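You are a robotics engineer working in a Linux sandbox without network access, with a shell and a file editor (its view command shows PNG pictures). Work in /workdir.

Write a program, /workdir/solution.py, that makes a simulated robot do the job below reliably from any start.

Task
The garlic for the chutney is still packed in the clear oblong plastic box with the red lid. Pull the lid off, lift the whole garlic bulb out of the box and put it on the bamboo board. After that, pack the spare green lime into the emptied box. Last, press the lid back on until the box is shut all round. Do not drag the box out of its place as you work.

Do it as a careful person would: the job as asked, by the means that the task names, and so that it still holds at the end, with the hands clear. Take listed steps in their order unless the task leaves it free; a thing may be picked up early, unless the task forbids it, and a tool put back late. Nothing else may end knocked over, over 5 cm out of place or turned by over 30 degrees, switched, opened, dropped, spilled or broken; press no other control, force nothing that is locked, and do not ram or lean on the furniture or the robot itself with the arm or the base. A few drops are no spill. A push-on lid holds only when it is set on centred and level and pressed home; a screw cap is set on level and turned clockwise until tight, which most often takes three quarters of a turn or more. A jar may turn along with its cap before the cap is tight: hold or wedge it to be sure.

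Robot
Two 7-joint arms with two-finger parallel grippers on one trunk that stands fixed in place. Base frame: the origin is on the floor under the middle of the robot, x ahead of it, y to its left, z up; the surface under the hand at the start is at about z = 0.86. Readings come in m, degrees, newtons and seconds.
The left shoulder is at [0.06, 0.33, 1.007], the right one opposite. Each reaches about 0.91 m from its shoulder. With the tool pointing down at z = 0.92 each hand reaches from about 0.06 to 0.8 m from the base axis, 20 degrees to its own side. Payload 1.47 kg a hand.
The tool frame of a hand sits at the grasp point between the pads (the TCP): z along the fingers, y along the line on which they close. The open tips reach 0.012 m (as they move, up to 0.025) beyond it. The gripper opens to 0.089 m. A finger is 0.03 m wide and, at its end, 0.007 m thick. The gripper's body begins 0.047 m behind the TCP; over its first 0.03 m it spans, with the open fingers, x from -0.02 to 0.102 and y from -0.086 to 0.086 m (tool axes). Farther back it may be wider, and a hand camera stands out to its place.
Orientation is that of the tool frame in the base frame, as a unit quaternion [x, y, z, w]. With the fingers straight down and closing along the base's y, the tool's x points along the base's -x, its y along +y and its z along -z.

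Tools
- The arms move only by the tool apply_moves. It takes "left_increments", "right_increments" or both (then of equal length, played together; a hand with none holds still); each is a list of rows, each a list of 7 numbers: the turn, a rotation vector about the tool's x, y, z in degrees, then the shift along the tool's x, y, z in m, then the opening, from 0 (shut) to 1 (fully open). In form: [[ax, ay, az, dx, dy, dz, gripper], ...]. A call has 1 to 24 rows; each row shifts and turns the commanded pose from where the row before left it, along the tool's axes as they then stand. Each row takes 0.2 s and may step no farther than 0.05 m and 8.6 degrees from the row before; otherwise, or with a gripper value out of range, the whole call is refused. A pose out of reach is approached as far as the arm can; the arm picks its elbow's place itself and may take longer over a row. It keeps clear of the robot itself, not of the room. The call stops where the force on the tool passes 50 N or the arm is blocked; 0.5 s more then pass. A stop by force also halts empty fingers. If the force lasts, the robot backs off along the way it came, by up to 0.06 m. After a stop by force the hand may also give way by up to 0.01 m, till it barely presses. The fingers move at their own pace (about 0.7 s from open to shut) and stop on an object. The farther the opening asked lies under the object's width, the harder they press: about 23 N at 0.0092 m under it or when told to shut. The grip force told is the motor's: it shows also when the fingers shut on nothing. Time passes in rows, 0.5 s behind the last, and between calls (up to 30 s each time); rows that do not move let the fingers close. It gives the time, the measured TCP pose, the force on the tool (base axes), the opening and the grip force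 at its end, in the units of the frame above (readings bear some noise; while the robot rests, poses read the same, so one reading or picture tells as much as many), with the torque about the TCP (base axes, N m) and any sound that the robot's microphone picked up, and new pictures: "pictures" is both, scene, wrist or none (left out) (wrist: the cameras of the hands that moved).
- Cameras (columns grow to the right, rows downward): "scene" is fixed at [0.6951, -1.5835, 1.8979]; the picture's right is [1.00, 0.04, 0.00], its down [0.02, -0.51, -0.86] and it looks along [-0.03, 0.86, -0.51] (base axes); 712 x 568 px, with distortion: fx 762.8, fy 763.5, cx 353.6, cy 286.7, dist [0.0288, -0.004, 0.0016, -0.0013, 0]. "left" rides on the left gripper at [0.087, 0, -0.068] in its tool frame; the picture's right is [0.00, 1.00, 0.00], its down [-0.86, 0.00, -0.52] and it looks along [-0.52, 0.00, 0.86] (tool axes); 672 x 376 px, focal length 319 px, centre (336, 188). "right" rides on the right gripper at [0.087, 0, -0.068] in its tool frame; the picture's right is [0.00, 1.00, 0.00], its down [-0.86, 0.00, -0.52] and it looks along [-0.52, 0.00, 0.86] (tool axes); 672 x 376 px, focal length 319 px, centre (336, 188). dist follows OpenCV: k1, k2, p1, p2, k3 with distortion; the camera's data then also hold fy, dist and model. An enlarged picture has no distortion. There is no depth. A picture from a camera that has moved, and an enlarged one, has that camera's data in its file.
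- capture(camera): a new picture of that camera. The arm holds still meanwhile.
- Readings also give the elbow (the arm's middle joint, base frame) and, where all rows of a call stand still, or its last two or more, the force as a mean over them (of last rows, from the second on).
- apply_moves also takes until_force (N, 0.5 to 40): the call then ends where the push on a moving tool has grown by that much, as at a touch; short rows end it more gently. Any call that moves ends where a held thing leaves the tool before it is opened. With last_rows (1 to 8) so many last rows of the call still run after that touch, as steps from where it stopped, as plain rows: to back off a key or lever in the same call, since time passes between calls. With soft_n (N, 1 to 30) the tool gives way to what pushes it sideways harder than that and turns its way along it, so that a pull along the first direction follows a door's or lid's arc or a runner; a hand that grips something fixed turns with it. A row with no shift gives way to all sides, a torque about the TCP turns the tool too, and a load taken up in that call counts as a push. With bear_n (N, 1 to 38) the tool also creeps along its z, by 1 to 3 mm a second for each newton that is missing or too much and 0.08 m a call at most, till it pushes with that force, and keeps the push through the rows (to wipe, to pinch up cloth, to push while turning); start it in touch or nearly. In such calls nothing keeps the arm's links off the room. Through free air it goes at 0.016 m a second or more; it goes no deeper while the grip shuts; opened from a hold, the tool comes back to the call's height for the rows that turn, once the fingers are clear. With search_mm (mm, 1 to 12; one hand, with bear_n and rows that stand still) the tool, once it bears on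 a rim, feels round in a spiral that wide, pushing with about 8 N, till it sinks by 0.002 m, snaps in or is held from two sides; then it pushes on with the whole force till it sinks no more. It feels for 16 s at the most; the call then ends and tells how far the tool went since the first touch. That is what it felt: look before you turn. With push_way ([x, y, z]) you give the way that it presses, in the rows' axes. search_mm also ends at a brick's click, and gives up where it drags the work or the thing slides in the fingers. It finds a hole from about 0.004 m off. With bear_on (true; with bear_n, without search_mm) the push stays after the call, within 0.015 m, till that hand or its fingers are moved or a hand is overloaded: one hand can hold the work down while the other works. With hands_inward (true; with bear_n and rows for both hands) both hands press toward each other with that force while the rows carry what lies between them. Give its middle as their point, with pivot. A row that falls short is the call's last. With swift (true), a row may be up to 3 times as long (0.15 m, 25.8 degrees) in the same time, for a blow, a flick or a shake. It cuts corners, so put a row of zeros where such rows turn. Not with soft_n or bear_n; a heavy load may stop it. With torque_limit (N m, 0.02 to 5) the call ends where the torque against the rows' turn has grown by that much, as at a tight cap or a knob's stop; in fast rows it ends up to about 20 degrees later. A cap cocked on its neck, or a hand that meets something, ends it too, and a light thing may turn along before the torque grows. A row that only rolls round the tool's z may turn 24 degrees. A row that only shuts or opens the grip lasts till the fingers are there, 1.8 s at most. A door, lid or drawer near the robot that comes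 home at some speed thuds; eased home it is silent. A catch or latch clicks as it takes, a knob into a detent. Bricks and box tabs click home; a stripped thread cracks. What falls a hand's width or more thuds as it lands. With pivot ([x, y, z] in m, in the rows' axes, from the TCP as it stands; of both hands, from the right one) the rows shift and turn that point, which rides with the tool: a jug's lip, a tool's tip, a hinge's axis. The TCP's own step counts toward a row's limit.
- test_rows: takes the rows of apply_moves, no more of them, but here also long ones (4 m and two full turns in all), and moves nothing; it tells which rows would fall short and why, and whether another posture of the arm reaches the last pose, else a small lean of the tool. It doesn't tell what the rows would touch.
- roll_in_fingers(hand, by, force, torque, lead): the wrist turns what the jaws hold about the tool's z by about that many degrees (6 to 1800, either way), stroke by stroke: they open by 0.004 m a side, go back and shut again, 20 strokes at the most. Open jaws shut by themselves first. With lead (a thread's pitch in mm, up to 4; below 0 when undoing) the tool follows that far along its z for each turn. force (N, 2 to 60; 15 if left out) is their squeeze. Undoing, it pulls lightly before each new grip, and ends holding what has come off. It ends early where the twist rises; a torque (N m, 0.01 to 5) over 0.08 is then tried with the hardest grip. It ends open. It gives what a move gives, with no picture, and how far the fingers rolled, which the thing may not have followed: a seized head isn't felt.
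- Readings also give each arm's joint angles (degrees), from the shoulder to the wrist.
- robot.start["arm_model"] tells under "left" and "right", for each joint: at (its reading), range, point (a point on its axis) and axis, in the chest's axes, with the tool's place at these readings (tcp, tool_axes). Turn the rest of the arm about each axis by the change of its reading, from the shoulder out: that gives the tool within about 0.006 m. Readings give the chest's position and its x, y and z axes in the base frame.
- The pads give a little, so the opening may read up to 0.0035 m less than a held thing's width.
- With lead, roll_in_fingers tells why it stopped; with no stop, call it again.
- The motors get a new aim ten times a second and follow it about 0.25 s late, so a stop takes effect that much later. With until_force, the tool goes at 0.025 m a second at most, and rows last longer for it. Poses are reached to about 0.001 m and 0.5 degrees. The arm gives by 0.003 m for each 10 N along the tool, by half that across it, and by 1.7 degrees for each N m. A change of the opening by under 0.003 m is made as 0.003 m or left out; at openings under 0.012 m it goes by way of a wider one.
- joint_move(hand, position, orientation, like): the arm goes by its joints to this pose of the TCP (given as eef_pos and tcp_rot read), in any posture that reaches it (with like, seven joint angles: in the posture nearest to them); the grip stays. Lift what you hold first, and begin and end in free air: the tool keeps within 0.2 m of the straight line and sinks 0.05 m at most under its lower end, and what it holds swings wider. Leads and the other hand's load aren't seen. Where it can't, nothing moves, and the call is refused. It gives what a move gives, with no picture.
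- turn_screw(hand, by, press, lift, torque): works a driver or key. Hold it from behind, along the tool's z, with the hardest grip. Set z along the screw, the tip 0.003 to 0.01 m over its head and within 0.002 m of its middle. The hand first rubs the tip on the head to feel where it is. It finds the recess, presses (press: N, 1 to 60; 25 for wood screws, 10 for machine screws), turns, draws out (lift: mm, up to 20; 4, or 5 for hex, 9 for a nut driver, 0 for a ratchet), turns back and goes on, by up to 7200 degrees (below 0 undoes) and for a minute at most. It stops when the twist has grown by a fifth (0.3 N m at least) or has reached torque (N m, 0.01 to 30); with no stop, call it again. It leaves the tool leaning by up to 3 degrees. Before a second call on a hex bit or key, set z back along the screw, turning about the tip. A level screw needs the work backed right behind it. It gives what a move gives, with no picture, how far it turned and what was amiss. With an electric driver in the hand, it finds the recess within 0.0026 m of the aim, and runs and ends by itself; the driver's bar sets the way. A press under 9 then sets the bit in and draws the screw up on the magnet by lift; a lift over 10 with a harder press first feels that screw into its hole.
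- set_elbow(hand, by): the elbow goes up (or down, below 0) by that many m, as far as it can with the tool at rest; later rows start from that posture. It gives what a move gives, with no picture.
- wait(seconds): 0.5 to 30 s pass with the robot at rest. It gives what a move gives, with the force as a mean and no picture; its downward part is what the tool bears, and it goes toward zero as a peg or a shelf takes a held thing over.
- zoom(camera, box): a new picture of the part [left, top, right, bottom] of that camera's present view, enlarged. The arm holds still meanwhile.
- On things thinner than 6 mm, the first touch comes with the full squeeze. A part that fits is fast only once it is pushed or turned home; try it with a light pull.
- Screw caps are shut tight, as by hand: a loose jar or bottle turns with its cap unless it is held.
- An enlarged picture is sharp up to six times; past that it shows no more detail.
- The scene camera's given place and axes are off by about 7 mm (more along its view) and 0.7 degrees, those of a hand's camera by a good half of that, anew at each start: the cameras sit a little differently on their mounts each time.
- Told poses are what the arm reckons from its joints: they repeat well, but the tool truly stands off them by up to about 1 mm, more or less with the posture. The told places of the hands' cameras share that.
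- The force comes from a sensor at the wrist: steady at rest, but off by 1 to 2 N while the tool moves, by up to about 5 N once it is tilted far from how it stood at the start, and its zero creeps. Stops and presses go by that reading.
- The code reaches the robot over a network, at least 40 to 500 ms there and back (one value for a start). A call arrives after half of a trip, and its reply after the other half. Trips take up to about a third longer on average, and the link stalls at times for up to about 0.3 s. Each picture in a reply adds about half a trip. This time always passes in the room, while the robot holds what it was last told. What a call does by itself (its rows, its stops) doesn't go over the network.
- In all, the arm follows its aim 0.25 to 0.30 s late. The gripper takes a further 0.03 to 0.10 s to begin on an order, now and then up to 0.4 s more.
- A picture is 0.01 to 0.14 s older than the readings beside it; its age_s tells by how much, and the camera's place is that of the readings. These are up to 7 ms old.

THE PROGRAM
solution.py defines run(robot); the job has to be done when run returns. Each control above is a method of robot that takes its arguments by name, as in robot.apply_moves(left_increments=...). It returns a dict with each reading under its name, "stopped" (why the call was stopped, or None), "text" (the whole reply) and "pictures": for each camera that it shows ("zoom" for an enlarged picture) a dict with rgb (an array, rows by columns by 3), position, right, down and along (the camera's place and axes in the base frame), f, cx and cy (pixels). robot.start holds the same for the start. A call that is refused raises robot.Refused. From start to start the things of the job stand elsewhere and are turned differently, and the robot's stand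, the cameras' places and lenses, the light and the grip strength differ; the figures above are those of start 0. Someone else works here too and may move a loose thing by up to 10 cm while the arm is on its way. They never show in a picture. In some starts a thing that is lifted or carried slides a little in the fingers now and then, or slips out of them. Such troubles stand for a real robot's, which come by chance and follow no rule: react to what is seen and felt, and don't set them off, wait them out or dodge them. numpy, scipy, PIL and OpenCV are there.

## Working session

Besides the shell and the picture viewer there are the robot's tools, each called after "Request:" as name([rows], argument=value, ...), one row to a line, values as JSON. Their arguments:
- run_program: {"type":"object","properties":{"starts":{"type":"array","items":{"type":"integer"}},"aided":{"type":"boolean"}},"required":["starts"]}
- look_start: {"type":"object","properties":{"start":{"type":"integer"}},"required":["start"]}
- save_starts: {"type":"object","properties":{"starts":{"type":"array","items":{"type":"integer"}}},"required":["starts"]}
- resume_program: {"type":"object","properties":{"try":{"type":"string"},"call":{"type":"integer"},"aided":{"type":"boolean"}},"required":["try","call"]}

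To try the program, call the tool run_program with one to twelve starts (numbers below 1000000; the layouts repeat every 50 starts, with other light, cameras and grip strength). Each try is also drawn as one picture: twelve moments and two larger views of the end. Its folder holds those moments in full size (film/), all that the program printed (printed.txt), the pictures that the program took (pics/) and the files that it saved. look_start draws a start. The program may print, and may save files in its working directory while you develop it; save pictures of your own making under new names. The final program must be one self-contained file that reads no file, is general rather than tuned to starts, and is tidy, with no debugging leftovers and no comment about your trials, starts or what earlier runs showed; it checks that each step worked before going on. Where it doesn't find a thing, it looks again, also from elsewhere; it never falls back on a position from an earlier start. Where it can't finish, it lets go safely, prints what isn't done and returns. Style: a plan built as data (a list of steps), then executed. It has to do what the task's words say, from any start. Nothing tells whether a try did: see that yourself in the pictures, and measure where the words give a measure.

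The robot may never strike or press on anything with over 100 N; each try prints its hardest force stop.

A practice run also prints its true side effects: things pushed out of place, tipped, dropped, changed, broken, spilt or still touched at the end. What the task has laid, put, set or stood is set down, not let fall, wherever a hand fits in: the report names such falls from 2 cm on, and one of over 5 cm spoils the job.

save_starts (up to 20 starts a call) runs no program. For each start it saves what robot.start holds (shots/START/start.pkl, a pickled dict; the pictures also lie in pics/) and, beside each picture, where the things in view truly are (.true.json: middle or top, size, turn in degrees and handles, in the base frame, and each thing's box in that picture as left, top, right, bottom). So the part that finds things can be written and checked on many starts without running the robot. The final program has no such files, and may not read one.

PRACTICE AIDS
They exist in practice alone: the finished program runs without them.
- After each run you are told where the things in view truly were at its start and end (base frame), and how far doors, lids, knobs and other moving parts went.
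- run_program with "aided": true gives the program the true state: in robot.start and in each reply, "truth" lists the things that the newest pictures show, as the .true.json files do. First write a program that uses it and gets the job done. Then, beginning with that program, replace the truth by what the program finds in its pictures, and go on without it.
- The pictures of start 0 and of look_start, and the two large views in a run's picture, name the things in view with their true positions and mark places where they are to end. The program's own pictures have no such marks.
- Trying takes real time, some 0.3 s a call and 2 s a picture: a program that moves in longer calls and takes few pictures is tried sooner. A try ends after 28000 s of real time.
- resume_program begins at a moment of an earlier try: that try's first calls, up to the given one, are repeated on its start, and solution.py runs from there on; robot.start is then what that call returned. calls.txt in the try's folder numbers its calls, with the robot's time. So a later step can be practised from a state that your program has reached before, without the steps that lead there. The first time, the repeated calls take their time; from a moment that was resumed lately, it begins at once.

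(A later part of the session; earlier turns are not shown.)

Request:
run_program(starts=[1], aided=true)

```text
start 1: the program ran to its end; ended at 319 s after 178 calls; force stops 0; side effects: none; picture: runs/014_start1/film.png
truly, at the start (base frame, m): food box middle [0.58, 0.03, 0.89], turned 0.0 degrees; garlic bulb middle [0.579, 0.029, 0.89], turned -90.0 degrees; bamboo board middle [0.863, -0.115, 0.869], turned -94.0 degrees; lime middle [0.494, 0.385, 0.884]; food box top [0.58, 0.03, 0.864], turned 0.0 degrees; lid middle [0.58, 0.03, 0.919], turned 0.0 degrees
truly, at the end (base frame, m): food box middle [0.582, 0.027, 0.89], turned -1.0 degrees; garlic bulb middle [0.78, 0.058, 0.904], turned 160.0 degrees; bamboo board middle [0.863, -0.115, 0.869], turned -94.0 degrees; lime middle [0.592, 0.025, 0.887]; food box top [0.582, 0.027, 0.864], turned -1.0 degrees; lid middle [0.582, 0.027, 0.921], turned -1.0 degrees; garlic clove middle [0.732, 0.242, 0.87], turned -142.0 degrees; garlic clove middle [0.738, 0.279, 0.87], turned 126.0 degrees; small steel bowl middle [0.73, 0.435, 0.88], turned -90.0 degrees; small steel plate middle [0.76, 0.255, 0.868], turned -90.0 degrees; garlic clove middle [0.764, 0.223, 0.87], turned -90.0 degrees; garlic clove middle [0.775, 0.281, 0.87], turned 94.0 degrees
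truly, parts that move: top left counter drawer slides from 0 (shut) to 705 (open) mm: 0 at the start, 0 to 0 on the way, 0 at the end
re sight_lid/look_at/view/view ['taken']
   165 t=297.9 locate_lid/look_at/travel/move r p=[0.578, 0.0176, 1.0542] hd=70.1 tl=4.8 F=[-0.3, -0.3, 0.0] w=0.0888 ey=-0.23  
   166 picture locate_lid/look_at/view/view ['taken']
      lid [0.581  0.0245 0.9218] [ 0.62  0.05 -1.67] [0.21, 0.22]
Done: set the lid on the box
   167 t=301.6 _run_code/press_lid/travel/move r p=[0.5805, 0.0246, 0.9616] hd=-1.6 tl=0.3 F=[0.1, -0.2, -0.3] w=0.0 ey=-0.20  
   168 t=304.0 _run_code/press_lid/feel/move r p=[0.5811, 0.0244, 0.9495] hd=-1.6 tl=0.3 F=[-0.4, 0.0, 0.4] w=0.0 ey=-0.20 STOP stopped in row 8 (right hand): the force on the tool changed by as much as was asked; the  
   169 t=305.0 _run_module_as_main/_run_code/press_lid/move r p=[0.5809, 0.0243, 0.9528] hd=-1.6 tl=0.3 F=[0.0, -0.1, -0.2] w=0.0 ey=-0.20  ['heard: snap']
   170 t=306.7 _run_module_as_main/_run_code/press_lid/move r p=[0.583, 0.0255, 0.9489] hd=-1.6 tl=1.0 F=[-4.2, -3.4, 26.7] w=0.0 ey=-0.20  
      TRUE food box [0.581, 0.027, 0.89] -> [0.583, 0.028, 0.89] -2.0 0
      TRUE lime [0.591, 0.025, 0.887] -> [0.593, 0.026, 0.887] None None
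      TRUE lid [0.581, 0.027, 0.921] -> [0.583, 0.028, 0.92] -1.0 0
   171 t=307.8 _run_module_as_main/_run_code/press_lid/move r p=[0.5807, 0.024, 0.9556] hd=-1.6 tl=0.3 F=[-0.1, -0.6, -0.2] w=0.0 ey=-0.20  
      TRUE food box [0.583, 0.028, 0.89] -> [0.581, 0.027, 0.89] -1.0 0
      TRUE lime [0.593, 0.026, 0.887] -> [0.591, 0.025, 0.887] None None
      TRUE lid [0.583, 0.028, 0.92] -> [0.581, 0.027, 0.921] -1.0 0
   172 t=309.5 _run_code/press_lid/feel/move r p=[0.5808, 0.0239, 0.9495] hd=-1.6 tl=0.3 F=[-0.2, -0.1, 0.2] w=0.0 ey=-0.20 STOP stopped in row 6 (right hand): the force on the tool changed by as much as was asked; the  
   173 t=310.8 _run_module_as_main/_run_code/press_lid/move r p=[0.5811, 0.0243, 0.9994] hd=-1.6 tl=0.3 F=[-0.1, -0.4, 0.2] w=0.0 ey=-0.20  
   174 t=312.7 sight_lid/look_at/travel/move r p=[0.5187, 0.0249, 1.0717] hd=-0.2 tl=28.1 F=[-0.3, -0.4, -0.1] w=0.0888 ey=-0.28  
   175 picture sight_lid/look_at/view/view ['taken']
   176 t=316.1 locate_lid/look_at/travel/move r p=[0.5788, 0.0178, 1.0556] hd=69.9 tl=5.3 F=[-0.2, -0.1, -0.2] w=0.0888 ey=-0.22  
   177 picture locate_lid/look_at/view/view ['taken']
      lid [0.581  0.025  0.9219] [ 0.27 -0.08 -1.58] [0.24, 0.19]
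Done: press the lid home
   178 t=318.6 withdraw/let_go/park/swing r p=[0.4194, -0.2908, 1.1299] hd=0.0 tl=10.2 F=[-0.4, -0.6, -0.5] w=0.0888 ey=-0.38  
max elbow y 0.3779
```

```bash
cd /workdir && cut -c1-210 runs/014_start1/printed.txt | sed 's/_run_code\///; s/_run_module_as_main\///' | grep -v "picture "
```

```text
      ball lime [0.4905 0.3716 0.884 ]
      ball lime None
      ball lime [0.4952 0.3861 0.884 ]
     1 t=4.0 survey/park/swing l p=[0.42, 0.2904, 1.1305] hd=0.1 tl=9.9 F=[-0.1, -0.1, 0.1] w=0.0888 ey=0.38  
     2 t=8.0 survey/park/swing r p=[0.4198, -0.29, 1.1303] hd=0.1 tl=9.9 F=[-0.3, -0.3, 0.1] w=0.0888 ey=-0.38  
     3 t=10.9 sight_lid/look_at/travel/move r p=[0.5216, 0.0253, 1.0694] hd=-0.3 tl=28.4 F=[-0.1, -0.6, -0.1] w=0.0888 ey=-0.28  
     5 t=14.5 survey/look_at/travel/move r p=[0.5756, 0.0129, 1.0347] hd=80.0 tl=5.2 F=[0.2, -0.2, 0.0] w=0.0888 ey=-0.26  
     7 t=20.2 survey/look_at/travel/move r p=[0.5755, 0.0425, 1.0347] hd=-79.9 tl=5.0 F=[-0.1, -0.4, 0.1] w=0.0888 ey=-0.19  
      lid [0.5797 0.0276 0.9202] [ 0.    0.   -0.26] [0.12, 0.14, 0.1]
     9 t=21.6 sight_lid/alone/park/move r p=[0.575, 0.0424, 1.0401] hd=-79.9 tl=5.1 F=[-0.1, -0.2, -0.1] w=0.0888 ey=-0.19  
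    10 t=24.5 sight_lid/alone/park/swing r p=[0.4192, -0.2901, 1.13] hd=0.1 tl=10.0 F=[-0.3, -0.1, -0.1] w=0.0888 ey=-0.38  
    11 t=27.2 sight_lid/look_at/travel/move l p=[0.518, 0.0265, 1.0708] hd=0.0 tl=28.0 F=[0.0, 0.1, 0.0] w=0.0888 ey=0.30  
    13 t=30.8 survey/look_at/travel/move l p=[0.5786, 0.0188, 1.0355] hd=79.7 tl=5.0 F=[0.0, 0.2, -0.1] w=0.0888 ey=0.24  
    15 t=36.6 survey/look_at/travel/move l p=[0.5796, 0.0477, 1.0355] hd=-80.0 tl=5.0 F=[0.0, 0.1, -0.1] w=0.0888 ey=0.29  
      lid [0.5807 0.0299 0.92  ] [ 0.    0.   -0.06] [0.08, 0.12, 0.12]
Done: find the box
    17 t=37.9 sight_lid/alone/park/move l p=[0.5791, 0.0476, 1.0405] hd=-80.0 tl=5.1 F=[0.1, 0.1, 0.0] w=0.0888 ey=0.29  
    18 t=40.2 sight_lid/alone/park/swing l p=[0.4195, 0.2905, 1.1298] hd=-0.1 tl=10.1 F=[-0.1, 0.0, -0.1] w=0.0888 ey=0.38  
    19 t=43.1 sight_lid/look_at/travel/move r p=[0.5201, 0.0305, 1.0713] hd=-0.4 tl=28.2 F=[-0.1, -0.4, -0.3] w=0.0888 ey=-0.28  
    21 t=46.5 locate_lid/look_at/travel/move r p=[0.5789, 0.0202, 1.0541] hd=69.7 tl=5.3 F=[0.1, -0.2, -0.2] w=0.0888 ey=-0.25  
      lid [0.5794 0.0278 0.9204] [ 0.43  0.   -0.28] [0.13, 0.12]
    23 t=50.0 free_spot/look_at/travel/move r p=[0.4981, -0.1215, 1.1042] hd=-0.3 tl=25.4 F=[-0.4, 0.0, -0.1] w=0.0888 ey=-0.32  
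    25 t=51.7 arm_for/alone/park/swing r p=[0.4194, -0.2901, 1.1304] hd=0.1 tl=10.3 F=[-0.2, -0.6, 0.2] w=0.0888 ey=-0.38  
    26 t=53.2 search/look_at/travel/move l p=[0.4951, 0.2978, 1.1043] hd=0.1 tl=24.7 F=[-0.2, 0.2, -0.1] w=0.0888 ey=0.37  
      ball lime [0.4951 0.3846 0.884 ]
    28 t=56.6 open_box/hold_box/swing l p=[0.4394, 0.0286, 1.0007] hd=-0.3 tl=67.7 F=[-0.3, 0.2, -0.1] w=0.0888 ey=0.34  
    29 t=58.1 open_box/hold_box/move l p=[0.4391, 0.0285, 0.9603] hd=-0.7 tl=68.2 F=[-0.3, 0.2, 0.0] w=0.0888 ey=0.32  
      lid [0.5805 0.0303 0.92  ] [0.   0.   0.13] [0.14]
    31 t=64.0 open_box/hold_box/move l p=[0.5043, 0.0296, 0.8861] hd=0.4 tl=68.2 F=[-0.3, 0.1, -0.2] w=0.0888 ey=0.26  
    32 t=65.5 open_box/hold_box/move l p=[0.5235, 0.0304, 0.8852] hd=0.3 tl=68.2 F=[-0.4, 0.3, 0.0] w=0.0888 ey=0.25  
    33 t=67.0 open_box/hold_box/grasp/move l p=[0.5231, 0.03, 0.8855] hd=0.6 tl=68.2 F=[-0.4, 0.3, 0.0] w=0.0785 ey=0.25  
    34 t=70.2 open_box/take_lid/travel/move r p=[0.5441, -0.0155, 0.9775] hd=-0.3 tl=0.6 F=[-0.1, -0.1, -0.3] w=0.0355 ey=-0.25  
      lid [0.5794 0.0278 0.9199] [ 0.33  0.02 -0.33] [0.07]
    36 t=71.6 open_box/take_lid/move r p=[0.5442, -0.0156, 0.9549] hd=-0.3 tl=0.6 F=[-0.3, 0.0, 0.2] w=0.0355 ey=-0.25  
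    37 t=73.4 open_box/take_lid/feel/move r p=[0.5443, -0.0155, 0.9486] hd=-0.3 tl=0.6 F=[-0.5, -0.5, 0.7] w=0.0355 ey=-0.25 STOP stopped in row 5 (right hand): the force on the tool changed by as much as was a
    38 t=75.1 open_box/take_lid/grasp/move r p=[0.5439, -0.0146, 0.9485] hd=-0.3 tl=0.7 F=[-0.7, 2.5, 0.6] w=0.012 ey=-0.25  ['heard: pop']
      TRUE garlic bulb [0.58, 0.029, 0.89] -> [0.579, 0.028, 0.89] -90.0 3
      TRUE lid [0.58, 0.03, 0.919] -> [0.58, 0.028, 0.919] 0.0 0
    39 t=77.4 open_box/take_lid/move r p=[0.5441, -0.0164, 0.9642] hd=-0.5 tl=0.6 F=[-0.1, -0.3, -0.5] w=0.012 ey=-0.25  
      TRUE food box [0.58, 0.029, 0.89] -> [0.58, 0.031, 0.89] 0.0 0
      TRUE garlic bulb [0.579, 0.028, 0.89] -> [0.58, 0.03, 0.891] -90.0 3
      TRUE lid [0.58, 0.028, 0.919] -> [0.58, 0.026, 0.934] 0.0 0
      TRUE garlic bulb [0.58, 0.03, 0.891] -> [0.58, 0.029, 0.89] -90.0 3
      lid [0.5794 0.0246 0.9349] [-0.64  0.   -0.64] [0.09]
    41 t=80.1 lay_lid/set_down/travel/move r p=[0.5178, -0.1638, 0.9701] hd=-0.5 tl=0.6 F=[-0.1, -0.5, -0.3] w=0.012 ey=-0.31  
      TRUE lid [0.58, 0.027, 0.934] -> [0.554, -0.121, 0.942] -1.0 2
    42 t=84.4 lay_lid/set_down/feel/move r p=[0.5178, -0.1648, 0.9079] hd=-0.3 tl=1.1 F=[0.1, -0.5, 0.7] w=0.012 ey=-0.30 STOP stopped in row 18 (right hand): the force on the tool changed by as much as was ask
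      TRUE lid [0.554, -0.121, 0.942] -> [0.554, -0.122, 0.879] 0.0 2
    43 t=85.9 lay_lid/set_down/release/move r p=[0.5177, -0.1647, 0.9078] hd=-0.3 tl=1.1 F=[-0.1, -0.5, 0.3] w=0.0319 ey=-0.30  
      TRUE lid [0.554, -0.122, 0.879] -> [0.553, -0.117, 0.878] 0.0 0
    44 t=88.0 lay_lid/set_down/release/move r p=[0.5182, -0.1657, 1.0077] hd=-0.3 tl=1.1 F=[-0.1, -0.4, -0.2] w=0.0319 ey=-0.31  
    45 t=89.5 open_box/release_box/move l p=[0.523, 0.0302, 0.8855] hd=0.6 tl=68.2 F=[-0.3, 0.0, 0.1] w=0.0883 ey=0.25  
    46 t=92.5 open_box/release_box/move l p=[0.4551, 0.031, 1.0191] hd=0.6 tl=68.2 F=[-0.2, 0.3, -0.1] w=0.0883 ey=0.34  
    47 t=93.4 open_box/release_box/park/move l p=[0.4548, 0.0311, 1.0384] hd=0.6 tl=68.2 F=[-0.3, 0.1, -0.1] w=0.0883 ey=0.34  
    48 t=96.4 open_box/release_box/park/swing l p=[0.4198, 0.2894, 1.1301] hd=-0.0 tl=10.2 F=[0.0, 0.1, -0.2] w=0.0883 ey=0.38  
    49 t=98.3 sight_lid/look_at/travel/move r p=[0.4983, -0.1218, 1.0312] hd=0.1 tl=25.7 F=[-0.4, -0.3, 0.0] w=0.0888 ey=-0.33  
    51 t=101.7 locate_lid/look_at/travel/move r p=[0.5498, -0.1262, 1.0126] hd=70.3 tl=5.0 F=[-0.1, -0.3, 0.2] w=0.0888 ey=-0.29  
      lid [ 0.553  -0.1192  0.88  ] [ 0.63 -0.09 -0.24] [0.23, 0.21]
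Done: pull the lid off
    53 t=103.0 arm_for/alone/park/move r p=[0.5496, -0.1264, 1.0392] hd=70.3 tl=5.0 F=[0.2, -0.7, 0.1] w=0.0888 ey=-0.30  
    54 t=105.2 arm_for/alone/park/swing r p=[0.4196, -0.2899, 1.13] hd=0.0 tl=10.0 F=[-0.3, -0.5, -0.2] w=0.0888 ey=-0.38  
    55 t=108.1 search/look_at/travel/move l p=[0.644, 0.0584, 1.0702] hd=0.4 tl=44.6 F=[-0.5, 0.1, -0.1] w=0.0883 ey=0.29  
    57 t=110.3 search/look_at/travel/move l p=[0.5118, 0.0287, 1.1012] hd=-0.3 tl=27.9 F=[-0.3, 0.2, -0.1] w=0.0883 ey=0.31  
      ball garlic [0.5803 0.0288 0.884 ]
    59 t=114.3 unpack_garlic/take/travel/move l p=[0.5796, 0.0294, 0.9893] hd=90.0 tl=0.2 F=[-0.2, 0.2, -0.2] w=0.0804 ey=0.25  
      box [0.5807 0.0308 0.8605] [0.   0.   0.13] (1.32, 0.92)
      ball garlic [0.5807 0.0326 0.884 ]
    61 t=115.9 unpack_garlic/take/move l p=[0.58, 0.0337, 0.9542] hd=90.0 tl=0.2 F=[-0.2, 0.2, -0.2] w=0.0804 ey=0.25  
    62 t=119.2 unpack_garlic/take/feel/move l p=[0.5801, 0.0332, 0.8893] hd=90.0 tl=0.2 F=[0.0, 0.0, 0.0] w=0.0804 ey=0.24  
    63 t=120.9 unpack_garlic/take/grasp/move l p=[0.5801, 0.0331, 0.8897] hd=90.0 tl=0.2 F=[-0.1, 0.2, 0.1] w=0.0557 ey=0.24  
    64 t=123.0 unpack_garlic/take/move l p=[0.5802, 0.0329, 0.9697] hd=90.0 tl=0.2 F=[-0.2, 0.2, -0.5] w=0.0557 ey=0.25  
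      TRUE garlic bulb [0.58, 0.029, 0.89] -> [0.58, 0.028, 0.97] -90.0 3
    65 t=126.5 lay/set_down/travel/move l p=[0.7753, 0.0615, 0.9697] hd=-20.5 tl=19.9 F=[-0.7, 0.2, -0.3] w=0.0557 ey=0.26  
      TRUE garlic bulb [0.58, 0.028, 0.97] -> [0.771, 0.063, 0.969] 160.0 23
    66 t=130.6 lay/set_down/feel/move l p=[0.7755, 0.0612, 0.909] hd=-20.5 tl=19.8 F=[-0.1, 0.0, 0.7] w=0.0557 ey=0.27 STOP stopped in row 17 (left hand): the force on the tool changed by as much as was asked; 
      TRUE garlic bulb [0.771, 0.063, 0.969] -> [0.771, 0.063, 0.908] 160.0 22
    67 t=132.1 lay/set_down/release/move l p=[0.7755, 0.0612, 0.909] hd=-20.5 tl=19.8 F=[-0.3, 0.2, 0.1] w=0.0761 ey=0.27  
      TRUE garlic bulb [0.771, 0.063, 0.908] -> [0.78, 0.058, 0.904] 160.0 3
    68 t=134.2 lay/set_down/release/move l p=[0.7431, 0.0735, 1.0027] hd=-20.5 tl=19.8 F=[-0.4, 0.2, -0.1] w=0.0761 ey=0.28  
    69 t=136.3 search/look_at/travel/move l p=[0.6445, 0.0614, 1.0704] hd=-0.0 tl=45.1 F=[-0.4, 0.1, 0.1] w=0.0888 ey=0.29  
      ball garlic [0.7788 0.0583 0.898 ]
Done: put the garlic on the board
    71 t=139.4 search/look_at/travel/move l p=[0.4946, 0.3018, 1.1029] hd=0.2 tl=25.2 F=[-0.4, 0.0, 0.0] w=0.0888 ey=0.36  
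      ball lime [0.4955 0.3847 0.884 ]
    73 t=143.4 pack_lime/take/travel/move l p=[0.4956, 0.3169, 0.9647] hd=90.1 tl=40.0 F=[-0.4, 0.2, -0.1] w=0.0799 ey=0.31  
      ball lime [0.4947 0.3853 0.884 ]
    75 t=144.6 pack_lime/take/move l p=[0.4948, 0.3392, 0.9386] hd=90.0 tl=40.1 F=[-0.3, -0.1, 0.0] w=0.0799 ey=0.32  
    76 t=147.9 pack_lime/take/feel/move l p=[0.4954, 0.382, 0.8883] hd=90.2 tl=40.0 F=[-0.3, 0.1, -0.2] w=0.0799 ey=0.33  
    77 t=149.6 pack_lime/take/grasp/move l p=[0.4952, 0.3815, 0.8893] hd=90.2 tl=40.1 F=[-0.9, 0.0, 2.5] w=0.0451 ey=0.33  
      TRUE lime [0.494, 0.385, 0.884] -> [0.496, 0.386, 0.884] None None
    78 t=151.9 pack_lime/take/move l p=[0.4948, 0.3137, 0.9691] hd=90.1 tl=40.0 F=[-0.3, 0.0, -0.8] w=0.0449 ey=0.31  
      TRUE lime [0.496, 0.386, 0.884] -> [0.495, 0.318, 0.963] None None
    79 t=155.6 pack_lime/travel/move l p=[0.5798, 0.0215, 0.9854] hd=90.1 tl=0.2 F=[-0.4, 0.2, -0.5] w=0.0449 ey=0.28  
      TRUE lime [0.495, 0.318, 0.963] -> [0.58, 0.021, 0.978] None None
      box [0.5807 0.0303 0.8605] [ 0.    0.   -0.12] (1.06, 0.73)
    81 t=157.1 pack_lime/set_down/travel/move l p=[0.5794, 0.03, 0.9711] hd=89.6 tl=0.2 F=[-0.5, 0.1, -0.2] w=0.0449 ey=0.29  
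      TRUE lime [0.58, 0.021, 0.978] -> [0.58, 0.03, 0.964] None None
    82 t=162.0 pack_lime/set_down/feel/move l p=[0.5802, 0.0302, 0.8972] hd=89.6 tl=0.2 F=[-0.3, 0.4, 1.2] w=0.0449 ey=0.29 STOP stopped in row 21 (left hand): the force on the tool changed by as much as was as
      TRUE lime [0.58, 0.03, 0.964] -> [0.58, 0.03, 0.89] None None
    83 t=163.5 pack_lime/set_down/release/move l p=[0.5802, 0.0302, 0.8969] hd=89.6 tl=0.2 F=[-0.2, 0.1, 0.1] w=0.0648 ey=0.29  
      TRUE lime [0.58, 0.03, 0.89] -> [0.585, 0.02, 0.888] None None
    84 t=165.6 pack_lime/set_down/release/move l p=[0.58, 0.0306, 0.9971] hd=89.6 tl=0.2 F=[-0.2, 0.1, 0.1] w=0.0648 ey=0.28  
      TRUE lime [0.585, 0.02, 0.888] -> [0.594, 0.031, 0.887] None None
    85 t=169.2 search/look_at/travel/move l p=[0.5127, 0.0312, 1.1001] hd=0.3 tl=28.1 F=[-0.5, 0.0, 0.0] w=0.0888 ey=0.30  
      box [0.5807 0.0295 0.8605] [ 0.    0.   -0.12] (1.39, 0.92)
      ball lime [0.5942 0.0311 0.888 ]
Done: pack the lime into the box
    87 t=171.5 sight_lid/alone/park/swing l p=[0.4202, 0.29, 1.1301] hd=0.1 tl=10.1 F=[-0.4, 0.0, -0.1] w=0.0888 ey=0.38  
    88 t=173.8 sight_lid/look_at/travel/move r p=[0.498, -0.1187, 1.0328] hd=-0.1 tl=25.4 F=[-0.7, -0.7, 0.0] w=0.0888 ey=-0.33  
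    90 t=177.2 locate_lid/look_at/travel/move r p=[0.55, -0.1258, 1.0144] hd=70.2 tl=5.1 F=[-0.1, -0.3, 0.2] w=0.0888 ey=-0.30  
      lid [ 0.553  -0.1191  0.8798] [ 0.2  -0.11 -0.23] [0.22, 0.23]
    92 t=180.7 set_lid_on/travel/move r p=[0.5807, -0.0133, 0.9795] hd=-0.2 tl=0.3 F=[-0.5, -0.5, 0.2] w=0.0355 ey=-0.22  
      box [0.5795 0.0275 0.8605] [ 0.    0.   -0.62] (1.04, 0.75)
    94 t=183.9 set_lid_on/take_lid/travel/move r p=[0.553, -0.1618, 0.9387] hd=-0.2 tl=0.3 F=[-0.3, -0.3, 0.0] w=0.0355 ey=-0.28  
      lid [ 0.5528 -0.1187  0.8792] [ 0.09 -0.08 -0.23] [0.22]
    96 t=185.4 set_lid_on/take_lid/move r p=[0.5532, -0.1615, 0.9163] hd=-0.2 tl=0.3 F=[-0.1, -0.5, 0.1] w=0.0355 ey=-0.28  
    97 t=187.4 set_lid_on/take_lid/feel/move r p=[0.553, -0.1606, 0.9075] hd=-0.2 tl=0.4 F=[-0.3, -0.4, 0.5] w=0.0355 ey=-0.28 STOP stopped in row 7 (right hand): the force on the tool changed by as much as was
    98 t=189.1 set_lid_on/take_lid/grasp/move r p=[0.5532, -0.1605, 0.9085] hd=-0.2 tl=0.5 F=[0.1, 0.2, 2.6] w=0.012 ey=-0.28  
      TRUE lid [0.554, -0.117, 0.878] -> [0.554, -0.118, 0.879] 0.0 0
    99 t=191.4 set_lid_on/take_lid/move r p=[0.5525, -0.1611, 0.9231] hd=-0.2 tl=0.3 F=[0.0, -0.6, -0.5] w=0.012 ey=-0.28  
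      TRUE lid [0.554, -0.118, 0.879] -> [0.553, -0.118, 0.893] 0.0 0
      lid [ 0.5529 -0.1202  0.8937] [ 0.38  0.14 -0.22] [0.14]
   101 t=194.5 set_lid_on/travel/move r p=[0.5786, -0.0134, 0.9741] hd=-0.7 tl=0.5 F=[0.0, -0.4, -0.1] w=0.012 ey=-0.23  
      TRUE lid [0.553, -0.118, 0.893] -> [0.58, 0.029, 0.944] -1.0 0
      lid [0.5795 0.027  0.9445] [-0.08  0.02 -0.75] [0.16]
   103 t=195.9 set_lid_on/lower_lid/move r p=[0.5788, -0.0136, 0.967] hd=-0.7 tl=0.6 F=[0.0, -0.6, -0.2] w=0.012 ey=-0.23  
      TRUE lid [0.58, 0.029, 0.944] -> [0.58, 0.029, 0.936] -1.0 0
   104 t=198.4 set_lid_on/lower_lid/feel/move r p=[0.5787, -0.0137, 0.9543] hd=-0.7 tl=0.4 F=[-0.1, -0.1, 0.2] w=0.012 ey=-0.23 STOP stopped in row 9 (right hand): the force on the tool changed by as much as wa
      TRUE lid [0.58, 0.029, 0.936] -> [0.58, 0.029, 0.926] -1.0 3
   105 t=200.1 set_lid_on/lower_lid/release/move r p=[0.5788, -0.0138, 0.9544] hd=-0.7 tl=0.4 F=[0.1, -0.4, 0.0] w=0.0319 ey=-0.23  
      TRUE lid [0.58, 0.029, 0.926] -> [0.58, 0.029, 0.924] 0.0 4
   106 t=202.2 set_lid_on/lower_lid/release/move r p=[0.5785, -0.0132, 1.0545] hd=-0.7 tl=0.4 F=[-0.2, -0.2, 0.0] w=0.0319 ey=-0.22  
   107 t=204.1 sight_lid/look_at/travel/move r p=[0.5181, 0.0276, 1.0701] hd=0.1 tl=27.5 F=[-0.1, -0.6, 0.0] w=0.0888 ey=-0.28  
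   109 t=207.4 locate_lid/look_at/travel/move r p=[0.5798, 0.0195, 1.0538] hd=70.0 tl=5.0 F=[-0.1, -0.6, -0.2] w=0.0888 ey=-0.23  
      lid [0.5796 0.027  0.9256] [ 3.72 -2.97 -0.34] [0.27, 0.21]
Not yet done: set the lid on the box (the check does not hold)
   111 t=210.9 sight_lid/look_at/travel/move r p=[0.5178, 0.0278, 1.0761] hd=0.1 tl=27.9 F=[-0.5, -0.7, -0.1] w=0.0888 ey=-0.28  
   113 t=214.3 locate_lid/look_at/travel/move r p=[0.5793, 0.0194, 1.0594] hd=69.8 tl=5.0 F=[-0.1, -0.5, -0.1] w=0.0888 ey=-0.22  
      lid [0.5796 0.0269 0.9254] [ 3.15 -3.08 -0.37] [0.34, 0.28]
   115 t=217.8 free_spot/look_at/travel/move r p=[0.4966, -0.1218, 1.1049] hd=0.1 tl=25.1 F=[-0.6, -0.2, 0.0] w=0.0888 ey=-0.35  
   117 t=220.3 set_lid_on/take_lid/travel/move r p=[0.5764, -0.0192, 0.982] hd=-0.6 tl=3.9 F=[-0.2, -0.5, -0.2] w=0.0355 ey=-0.24  
      lid [0.5795 0.0274 0.9246] [ 3.   -2.98 -0.4 ] [0.24]
   119 t=221.8 set_lid_on/take_lid/move r p=[0.5774, -0.0174, 0.9593] hd=-0.6 tl=4.0 F=[-0.2, -0.2, 0.1] w=0.0355 ey=-0.24  
   120 t=223.9 set_lid_on/take_lid/feel/move r p=[0.578, -0.0172, 0.9493] hd=-0.6 tl=4.0 F=[0.1, -0.8, 0.8] w=0.0355 ey=-0.24 STOP stopped in row 7 (right hand): the force on the tool changed by as much as was 
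      TRUE lid [0.58, 0.029, 0.924] -> [0.581, 0.03, 0.921] 0.0 0
   121 t=225.6 set_lid_on/take_lid/grasp/move r p=[0.5781, -0.0169, 0.9505] hd=-0.6 tl=4.1 F=[0.0, 0.3, 2.2] w=0.012 ey=-0.24  
      TRUE food box [0.581, 0.03, 0.89] -> [0.582, 0.027, 0.89] -1.0 0
      TRUE lime [0.595, 0.031, 0.887] -> [0.592, 0.025, 0.887] None None
      TRUE lid [0.581, 0.03, 0.921] -> [0.582, 0.027, 0.921] -1.0 0
   122 t=227.9 set_lid_on/take_lid/move r p=[0.5781, -0.0176, 0.9656] hd=-0.6 tl=3.9 F=[-0.3, -0.6, -0.5] w=0.012 ey=-0.24  
      TRUE lid [0.582, 0.027, 0.921] -> [0.581, 0.026, 0.936] -1.0 0
      lid [0.5809 0.024  0.9373] [-1.29  0.18 -0.69] [0.17]
   124 t=230.3 lay_lid/set_down/travel/move r p=[0.55, -0.1638, 0.9698] hd=-0.6 tl=4.8 F=[0.3, 0.1, -0.7] w=0.012 ey=-0.30  
      TRUE lid [0.581, 0.026, 0.935] -> [0.553, -0.119, 0.941] -1.0 1
   125 t=234.6 lay_lid/set_down/feel/move r p=[0.5503, -0.1644, 0.9078] hd=-0.6 tl=4.8 F=[0.2, -0.5, 0.5] w=0.012 ey=-0.29 STOP stopped in row 18 (right hand): the force on the tool changed by as much as was as
      TRUE lid [0.553, -0.119, 0.941] -> [0.554, -0.12, 0.879] -1.0 1
   126 t=236.1 lay_lid/set_down/release/move r p=[0.5504, -0.1643, 0.9078] hd=-0.6 tl=4.8 F=[-0.2, -0.1, -0.2] w=0.0319 ey=-0.29  
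      TRUE lid [0.554, -0.12, 0.879] -> [0.554, -0.116, 0.878] -1.0 0
   127 t=238.2 lay_lid/set_down/release/move r p=[0.5447, -0.1721, 1.0075] hd=-0.6 tl=4.8 F=[-0.1, -0.1, -0.2] w=0.0319 ey=-0.31  
   128 t=240.0 sight_lid/look_at/travel/move r p=[0.498, -0.1227, 1.0317] hd=0.1 tl=25.3 F=[-0.3, -0.6, -0.3] w=0.0888 ey=-0.34  
   130 t=243.4 locate_lid/look_at/travel/move r p=[0.5507, -0.1269, 1.0128] hd=70.1 tl=5.1 F=[-0.1, -0.2, -0.2] w=0.0888 ey=-0.29  
      lid [ 0.5534 -0.1188  0.8796] [ 0.03 -0.12 -1.09] [0.23, 0.23]
   132 t=247.0 set_lid_on/travel/move r p=[0.5782, -0.016, 0.9794] hd=-0.5 tl=0.3 F=[-0.1, -0.3, 0.0] w=0.0353 ey=-0.22  
      box [0.581  0.024  0.8605] [ 0.    0.   -1.37] (1.0, 0.75)
   134 t=250.0 set_lid_on/take_lid/travel/move r p=[0.5523, -0.1623, 0.9387] hd=-1.0 tl=0.3 F=[-0.2, -0.3, -0.3] w=0.0353 ey=-0.28  
      lid [ 0.5536 -0.1186  0.8792] [-0.03 -0.1  -1.06] [0.17]
   136 t=251.5 set_lid_on/take_lid/move r p=[0.5526, -0.1621, 0.9158] hd=-1.0 tl=0.3 F=[0.0, -0.4, 0.2] w=0.0353 ey=-0.28  
   137 t=253.5 set_lid_on/take_lid/feel/move r p=[0.5534, -0.1619, 0.9072] hd=-1.0 tl=0.4 F=[-0.2, -0.1, 0.4] w=0.0353 ey=-0.28 STOP stopped in row 7 (right hand): the force on the tool changed by as much as wa
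   138 t=255.2 set_lid_on/take_lid/grasp/move r p=[0.5534, -0.1618, 0.9074] hd=-1.0 tl=0.4 F=[-0.3, -0.2, 0.0] w=0.0 ey=-0.28  
      TRUE lid [0.554, -0.116, 0.878] -> [0.554, -0.122, 0.884] -2.0 13
Not yet done: set the lid on the box (the right hand shut to 0.000 m)
   139 t=256.1 withdraw/let_go/move r p=[0.5529, -0.162, 0.9129] hd=-1.0 tl=0.4 F=[-0.1, -0.3, -0.3] w=0.0 ey=-0.28  
      TRUE lid [0.554, -0.122, 0.884] -> [0.554, -0.122, 0.878] -1.0 0
   140 t=257.6 withdraw/let_go/release/move r p=[0.553, -0.162, 0.913] hd=-1.0 tl=0.4 F=[0.1, -0.3, -0.4] w=0.0199 ey=-0.28  
   141 t=259.4 withdraw/let_go/release/move r p=[0.553, -0.1621, 0.9735] hd=-1.0 tl=0.4 F=[0.0, 0.2, -0.4] w=0.0199 ey=-0.29  
   142 t=260.4 withdraw/let_go/park/move r p=[0.5524, -0.1616, 1.0399] hd=-1.0 tl=0.4 F=[0.0, -0.1, -0.6] w=0.0199 ey=-0.29  
   143 t=262.3 withdraw/let_go/park/swing r p=[0.4197, -0.2901, 1.13] hd=-0.1 tl=9.9 F=[-0.1, -0.2, -0.4] w=0.0199 ey=-0.38  
   144 t=264.6 sight_lid/look_at/travel/move r p=[0.4988, -0.118, 1.0324] hd=0.2 tl=25.5 F=[-0.1, -0.4, -0.2] w=0.0888 ey=-0.33  
   146 t=268.0 locate_lid/look_at/travel/move r p=[0.5515, -0.1312, 1.0141] hd=70.1 tl=4.8 F=[-0.1, -0.2, -0.3] w=0.0888 ey=-0.29  
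      lid [ 0.5538 -0.1244  0.8798] [ 0.09 -0.16 -1.62] [0.28, 0.26]
   148 t=271.6 set_lid_on/travel/move r p=[0.5801, -0.0182, 0.9793] hd=-1.4 tl=0.3 F=[-0.1, -0.3, -0.1] w=0.0355 ey=-0.23  
      box [0.581  0.024  0.8605] [ 0.    0.   -1.62] (1.02, 0.75)
   150 t=274.5 set_lid_on/take_lid/travel/move r p=[0.5533, -0.1671, 0.9394] hd=-1.4 tl=0.2 F=[-0.3, -0.3, -0.2] w=0.0355 ey=-0.29  
      lid [ 0.5539 -0.1243  0.8792] [-0.01 -0.14 -1.62] [0.18]
   152 t=276.1 set_lid_on/take_lid/move r p=[0.5528, -0.167, 0.9163] hd=-1.4 tl=0.2 F=[-0.1, -0.2, 0.0] w=0.0355 ey=-0.28  
   153 t=278.1 set_lid_on/take_lid/feel/move r p=[0.5537, -0.1668, 0.9075] hd=-1.4 tl=0.2 F=[-0.5, -0.5, 0.4] w=0.0355 ey=-0.28 STOP stopped in row 7 (right hand): the force on the tool changed by as much as wa
   154 t=279.6 set_lid_on/take_lid/grasp/move r p=[0.5539, -0.1667, 0.9086] hd=-1.4 tl=0.4 F=[0.2, 0.0, 2.3] w=0.012 ey=-0.28  
      TRUE lid [0.555, -0.122, 0.878] -> [0.555, -0.124, 0.879] -2.0 0
   155 t=281.9 set_lid_on/take_lid/move r p=[0.5532, -0.167, 0.9238] hd=-1.4 tl=0.2 F=[-0.3, -0.1, -0.8] w=0.012 ey=-0.28  
      TRUE lid [0.555, -0.124, 0.879] -> [0.555, -0.125, 0.894] -1.0 0
      lid [ 0.5544 -0.1267  0.8945] [ 0.42  0.07 -1.61] [0.15]
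   157 t=285.1 set_lid_on/travel/move r p=[0.5795, -0.0168, 0.9744] hd=-1.5 tl=0.6 F=[-0.3, -0.4, -0.7] w=0.012 ey=-0.22  
      TRUE lid [0.555, -0.125, 0.894] -> [0.581, 0.026, 0.944] -2.0 0
      lid [0.5807 0.0238 0.9446] [-0.42 -0.   -1.62] [0.13]
   159 t=286.4 set_lid_on/lower_lid/move r p=[0.5797, -0.017, 0.967] hd=-1.5 tl=0.2 F=[-0.2, -0.4, -0.5] w=0.012 ey=-0.23  
      TRUE lid [0.581, 0.026, 0.944] -> [0.581, 0.026, 0.937] -2.0 0
   160 t=289.0 set_lid_on/lower_lid/feel/move r p=[0.58, -0.0169, 0.9534] hd=-1.5 tl=0.5 F=[-0.4, -0.4, -0.4] w=0.012 ey=-0.23 STOP stopped in row 9 (right hand): the force on the tool changed by as much as was
      TRUE lid [0.581, 0.026, 0.937] -> [0.582, 0.026, 0.926] -2.0 3
   161 t=290.5 set_lid_on/lower_lid/release/move r p=[0.5801, -0.0171, 0.9541] hd=-1.5 tl=0.6 F=[-0.3, -0.3, -0.1] w=0.0319 ey=-0.22  
      TRUE lid [0.582, 0.026, 0.926] -> [0.581, 0.027, 0.921] -1.0 0
   162 t=292.6 set_lid_on/lower_lid/release/move r p=[0.5789, -0.0174, 1.0541] hd=-1.5 tl=0.6 F=[-0.4, -0.3, 0.0] w=0.0319 ey=-0.23  
   163 t=294.6 sight_lid/look_at/travel/move r p=[0.5183, 0.0242, 1.0708] hd=0.2 tl=28.1 F=[-0.2, -0.2, -0.3] w=0.0888 ey=-0.28  
   165 t=297.9 locate_lid/look_at/travel/move r p=[0.578, 0.0176, 1.0542] hd=70.1 tl=4.8 F=[-0.3, -0.3, 0.0] w=0.0888 ey=-0.23  
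      lid [0.581  0.0245 0.9218] [ 0.62  0.05 -1.67] [0.21, 0.22]
Done: set the lid on the box
   167 t=301.6 press_lid/travel/move r p=[0.5805, 0.0246, 0.9616] hd=-1.6 tl=0.3 F=[0.1, -0.2, -0.3] w=0.0 ey=-0.20  
   168 t=304.0 press_lid/feel/move r p=[0.5811, 0.0244, 0.9495] hd=-1.6 tl=0.3 F=[-0.4, 0.0, 0.4] w=0.0 ey=-0.20 STOP stopped in row 8 (right hand): the force on the tool changed by as much as was ask
   169 t=305.0 press_lid/move r p=[0.5809, 0.0243, 0.9528] hd=-1.6 tl=0.3 F=[0.0, -0.1, -0.2] w=0.0 ey=-0.20  ['heard: snap']
   170 t=306.7 press_lid/move r p=[0.583, 0.0255, 0.9489] hd=-1.6 tl=1.0 F=[-4.2, -3.4, 26.7] w=0.0 ey=-0.20  
      TRUE food box [0.581, 0.027, 0.89] -> [0.583, 0.028, 0.89] -2.0 0
      TRUE lime [0.591, 0.025, 0.887] -> [0.593, 0.026, 0.887] None None
      TRUE lid [0.581, 0.027, 0.921] -> [0.583, 0.028, 0.92] -1.0 0
   171 t=307.8 press_lid/move r p=[0.5807, 0.024, 0.9556] hd=-1.6 tl=0.3 F=[-0.1, -0.6, -0.2] w=0.0 ey=-0.20  
      TRUE food box [0.583, 0.028, 0.89] -> [0.581, 0.027, 0.89] -1.0 0
      TRUE lime [0.593, 0.026, 0.887] -> [0.591, 0.025, 0.887] None None
      TRUE lid [0.583, 0.028, 0.92] -> [0.581, 0.027, 0.921] -1.0 0
   172 t=309.5 press_lid/feel/move r p=[0.5808, 0.0239, 0.9495] hd=-1.6 tl=0.3 F=[-0.2, -0.1, 0.2] w=0.0 ey=-0.20 STOP stopped in row 6 (right hand): the force on the tool changed by as much as was as
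   173 t=310.8 press_lid/move r p=[0.5811, 0.0243, 0.9994] hd=-1.6 tl=0.3 F=[-0.1, -0.4, 0.2] w=0.0 ey=-0.20  
   174 t=312.7 sight_lid/look_at/travel/move r p=[0.5187, 0.0249, 1.0717] hd=-0.2 tl=28.1 F=[-0.3, -0.4, -0.1] w=0.0888 ey=-0.28  
   176 t=316.1 locate_lid/look_at/travel/move r p=[0.5788, 0.0178, 1.0556] hd=69.9 tl=5.3 F=[-0.2, -0.1, -0.2] w=0.0888 ey=-0.22  
      lid [0.581  0.025  0.9219] [ 0.27 -0.08 -1.58] [0.24, 0.19]
Done: press the lid home
   178 t=318.6 withdraw/let_go/park/swing r p=[0.4194, -0.2908, 1.1299] hd=0.0 tl=10.2 F=[-0.4, -0.6, -0.5] w=0.0888 ey=-0.38  
max elbow y 0.3779
```

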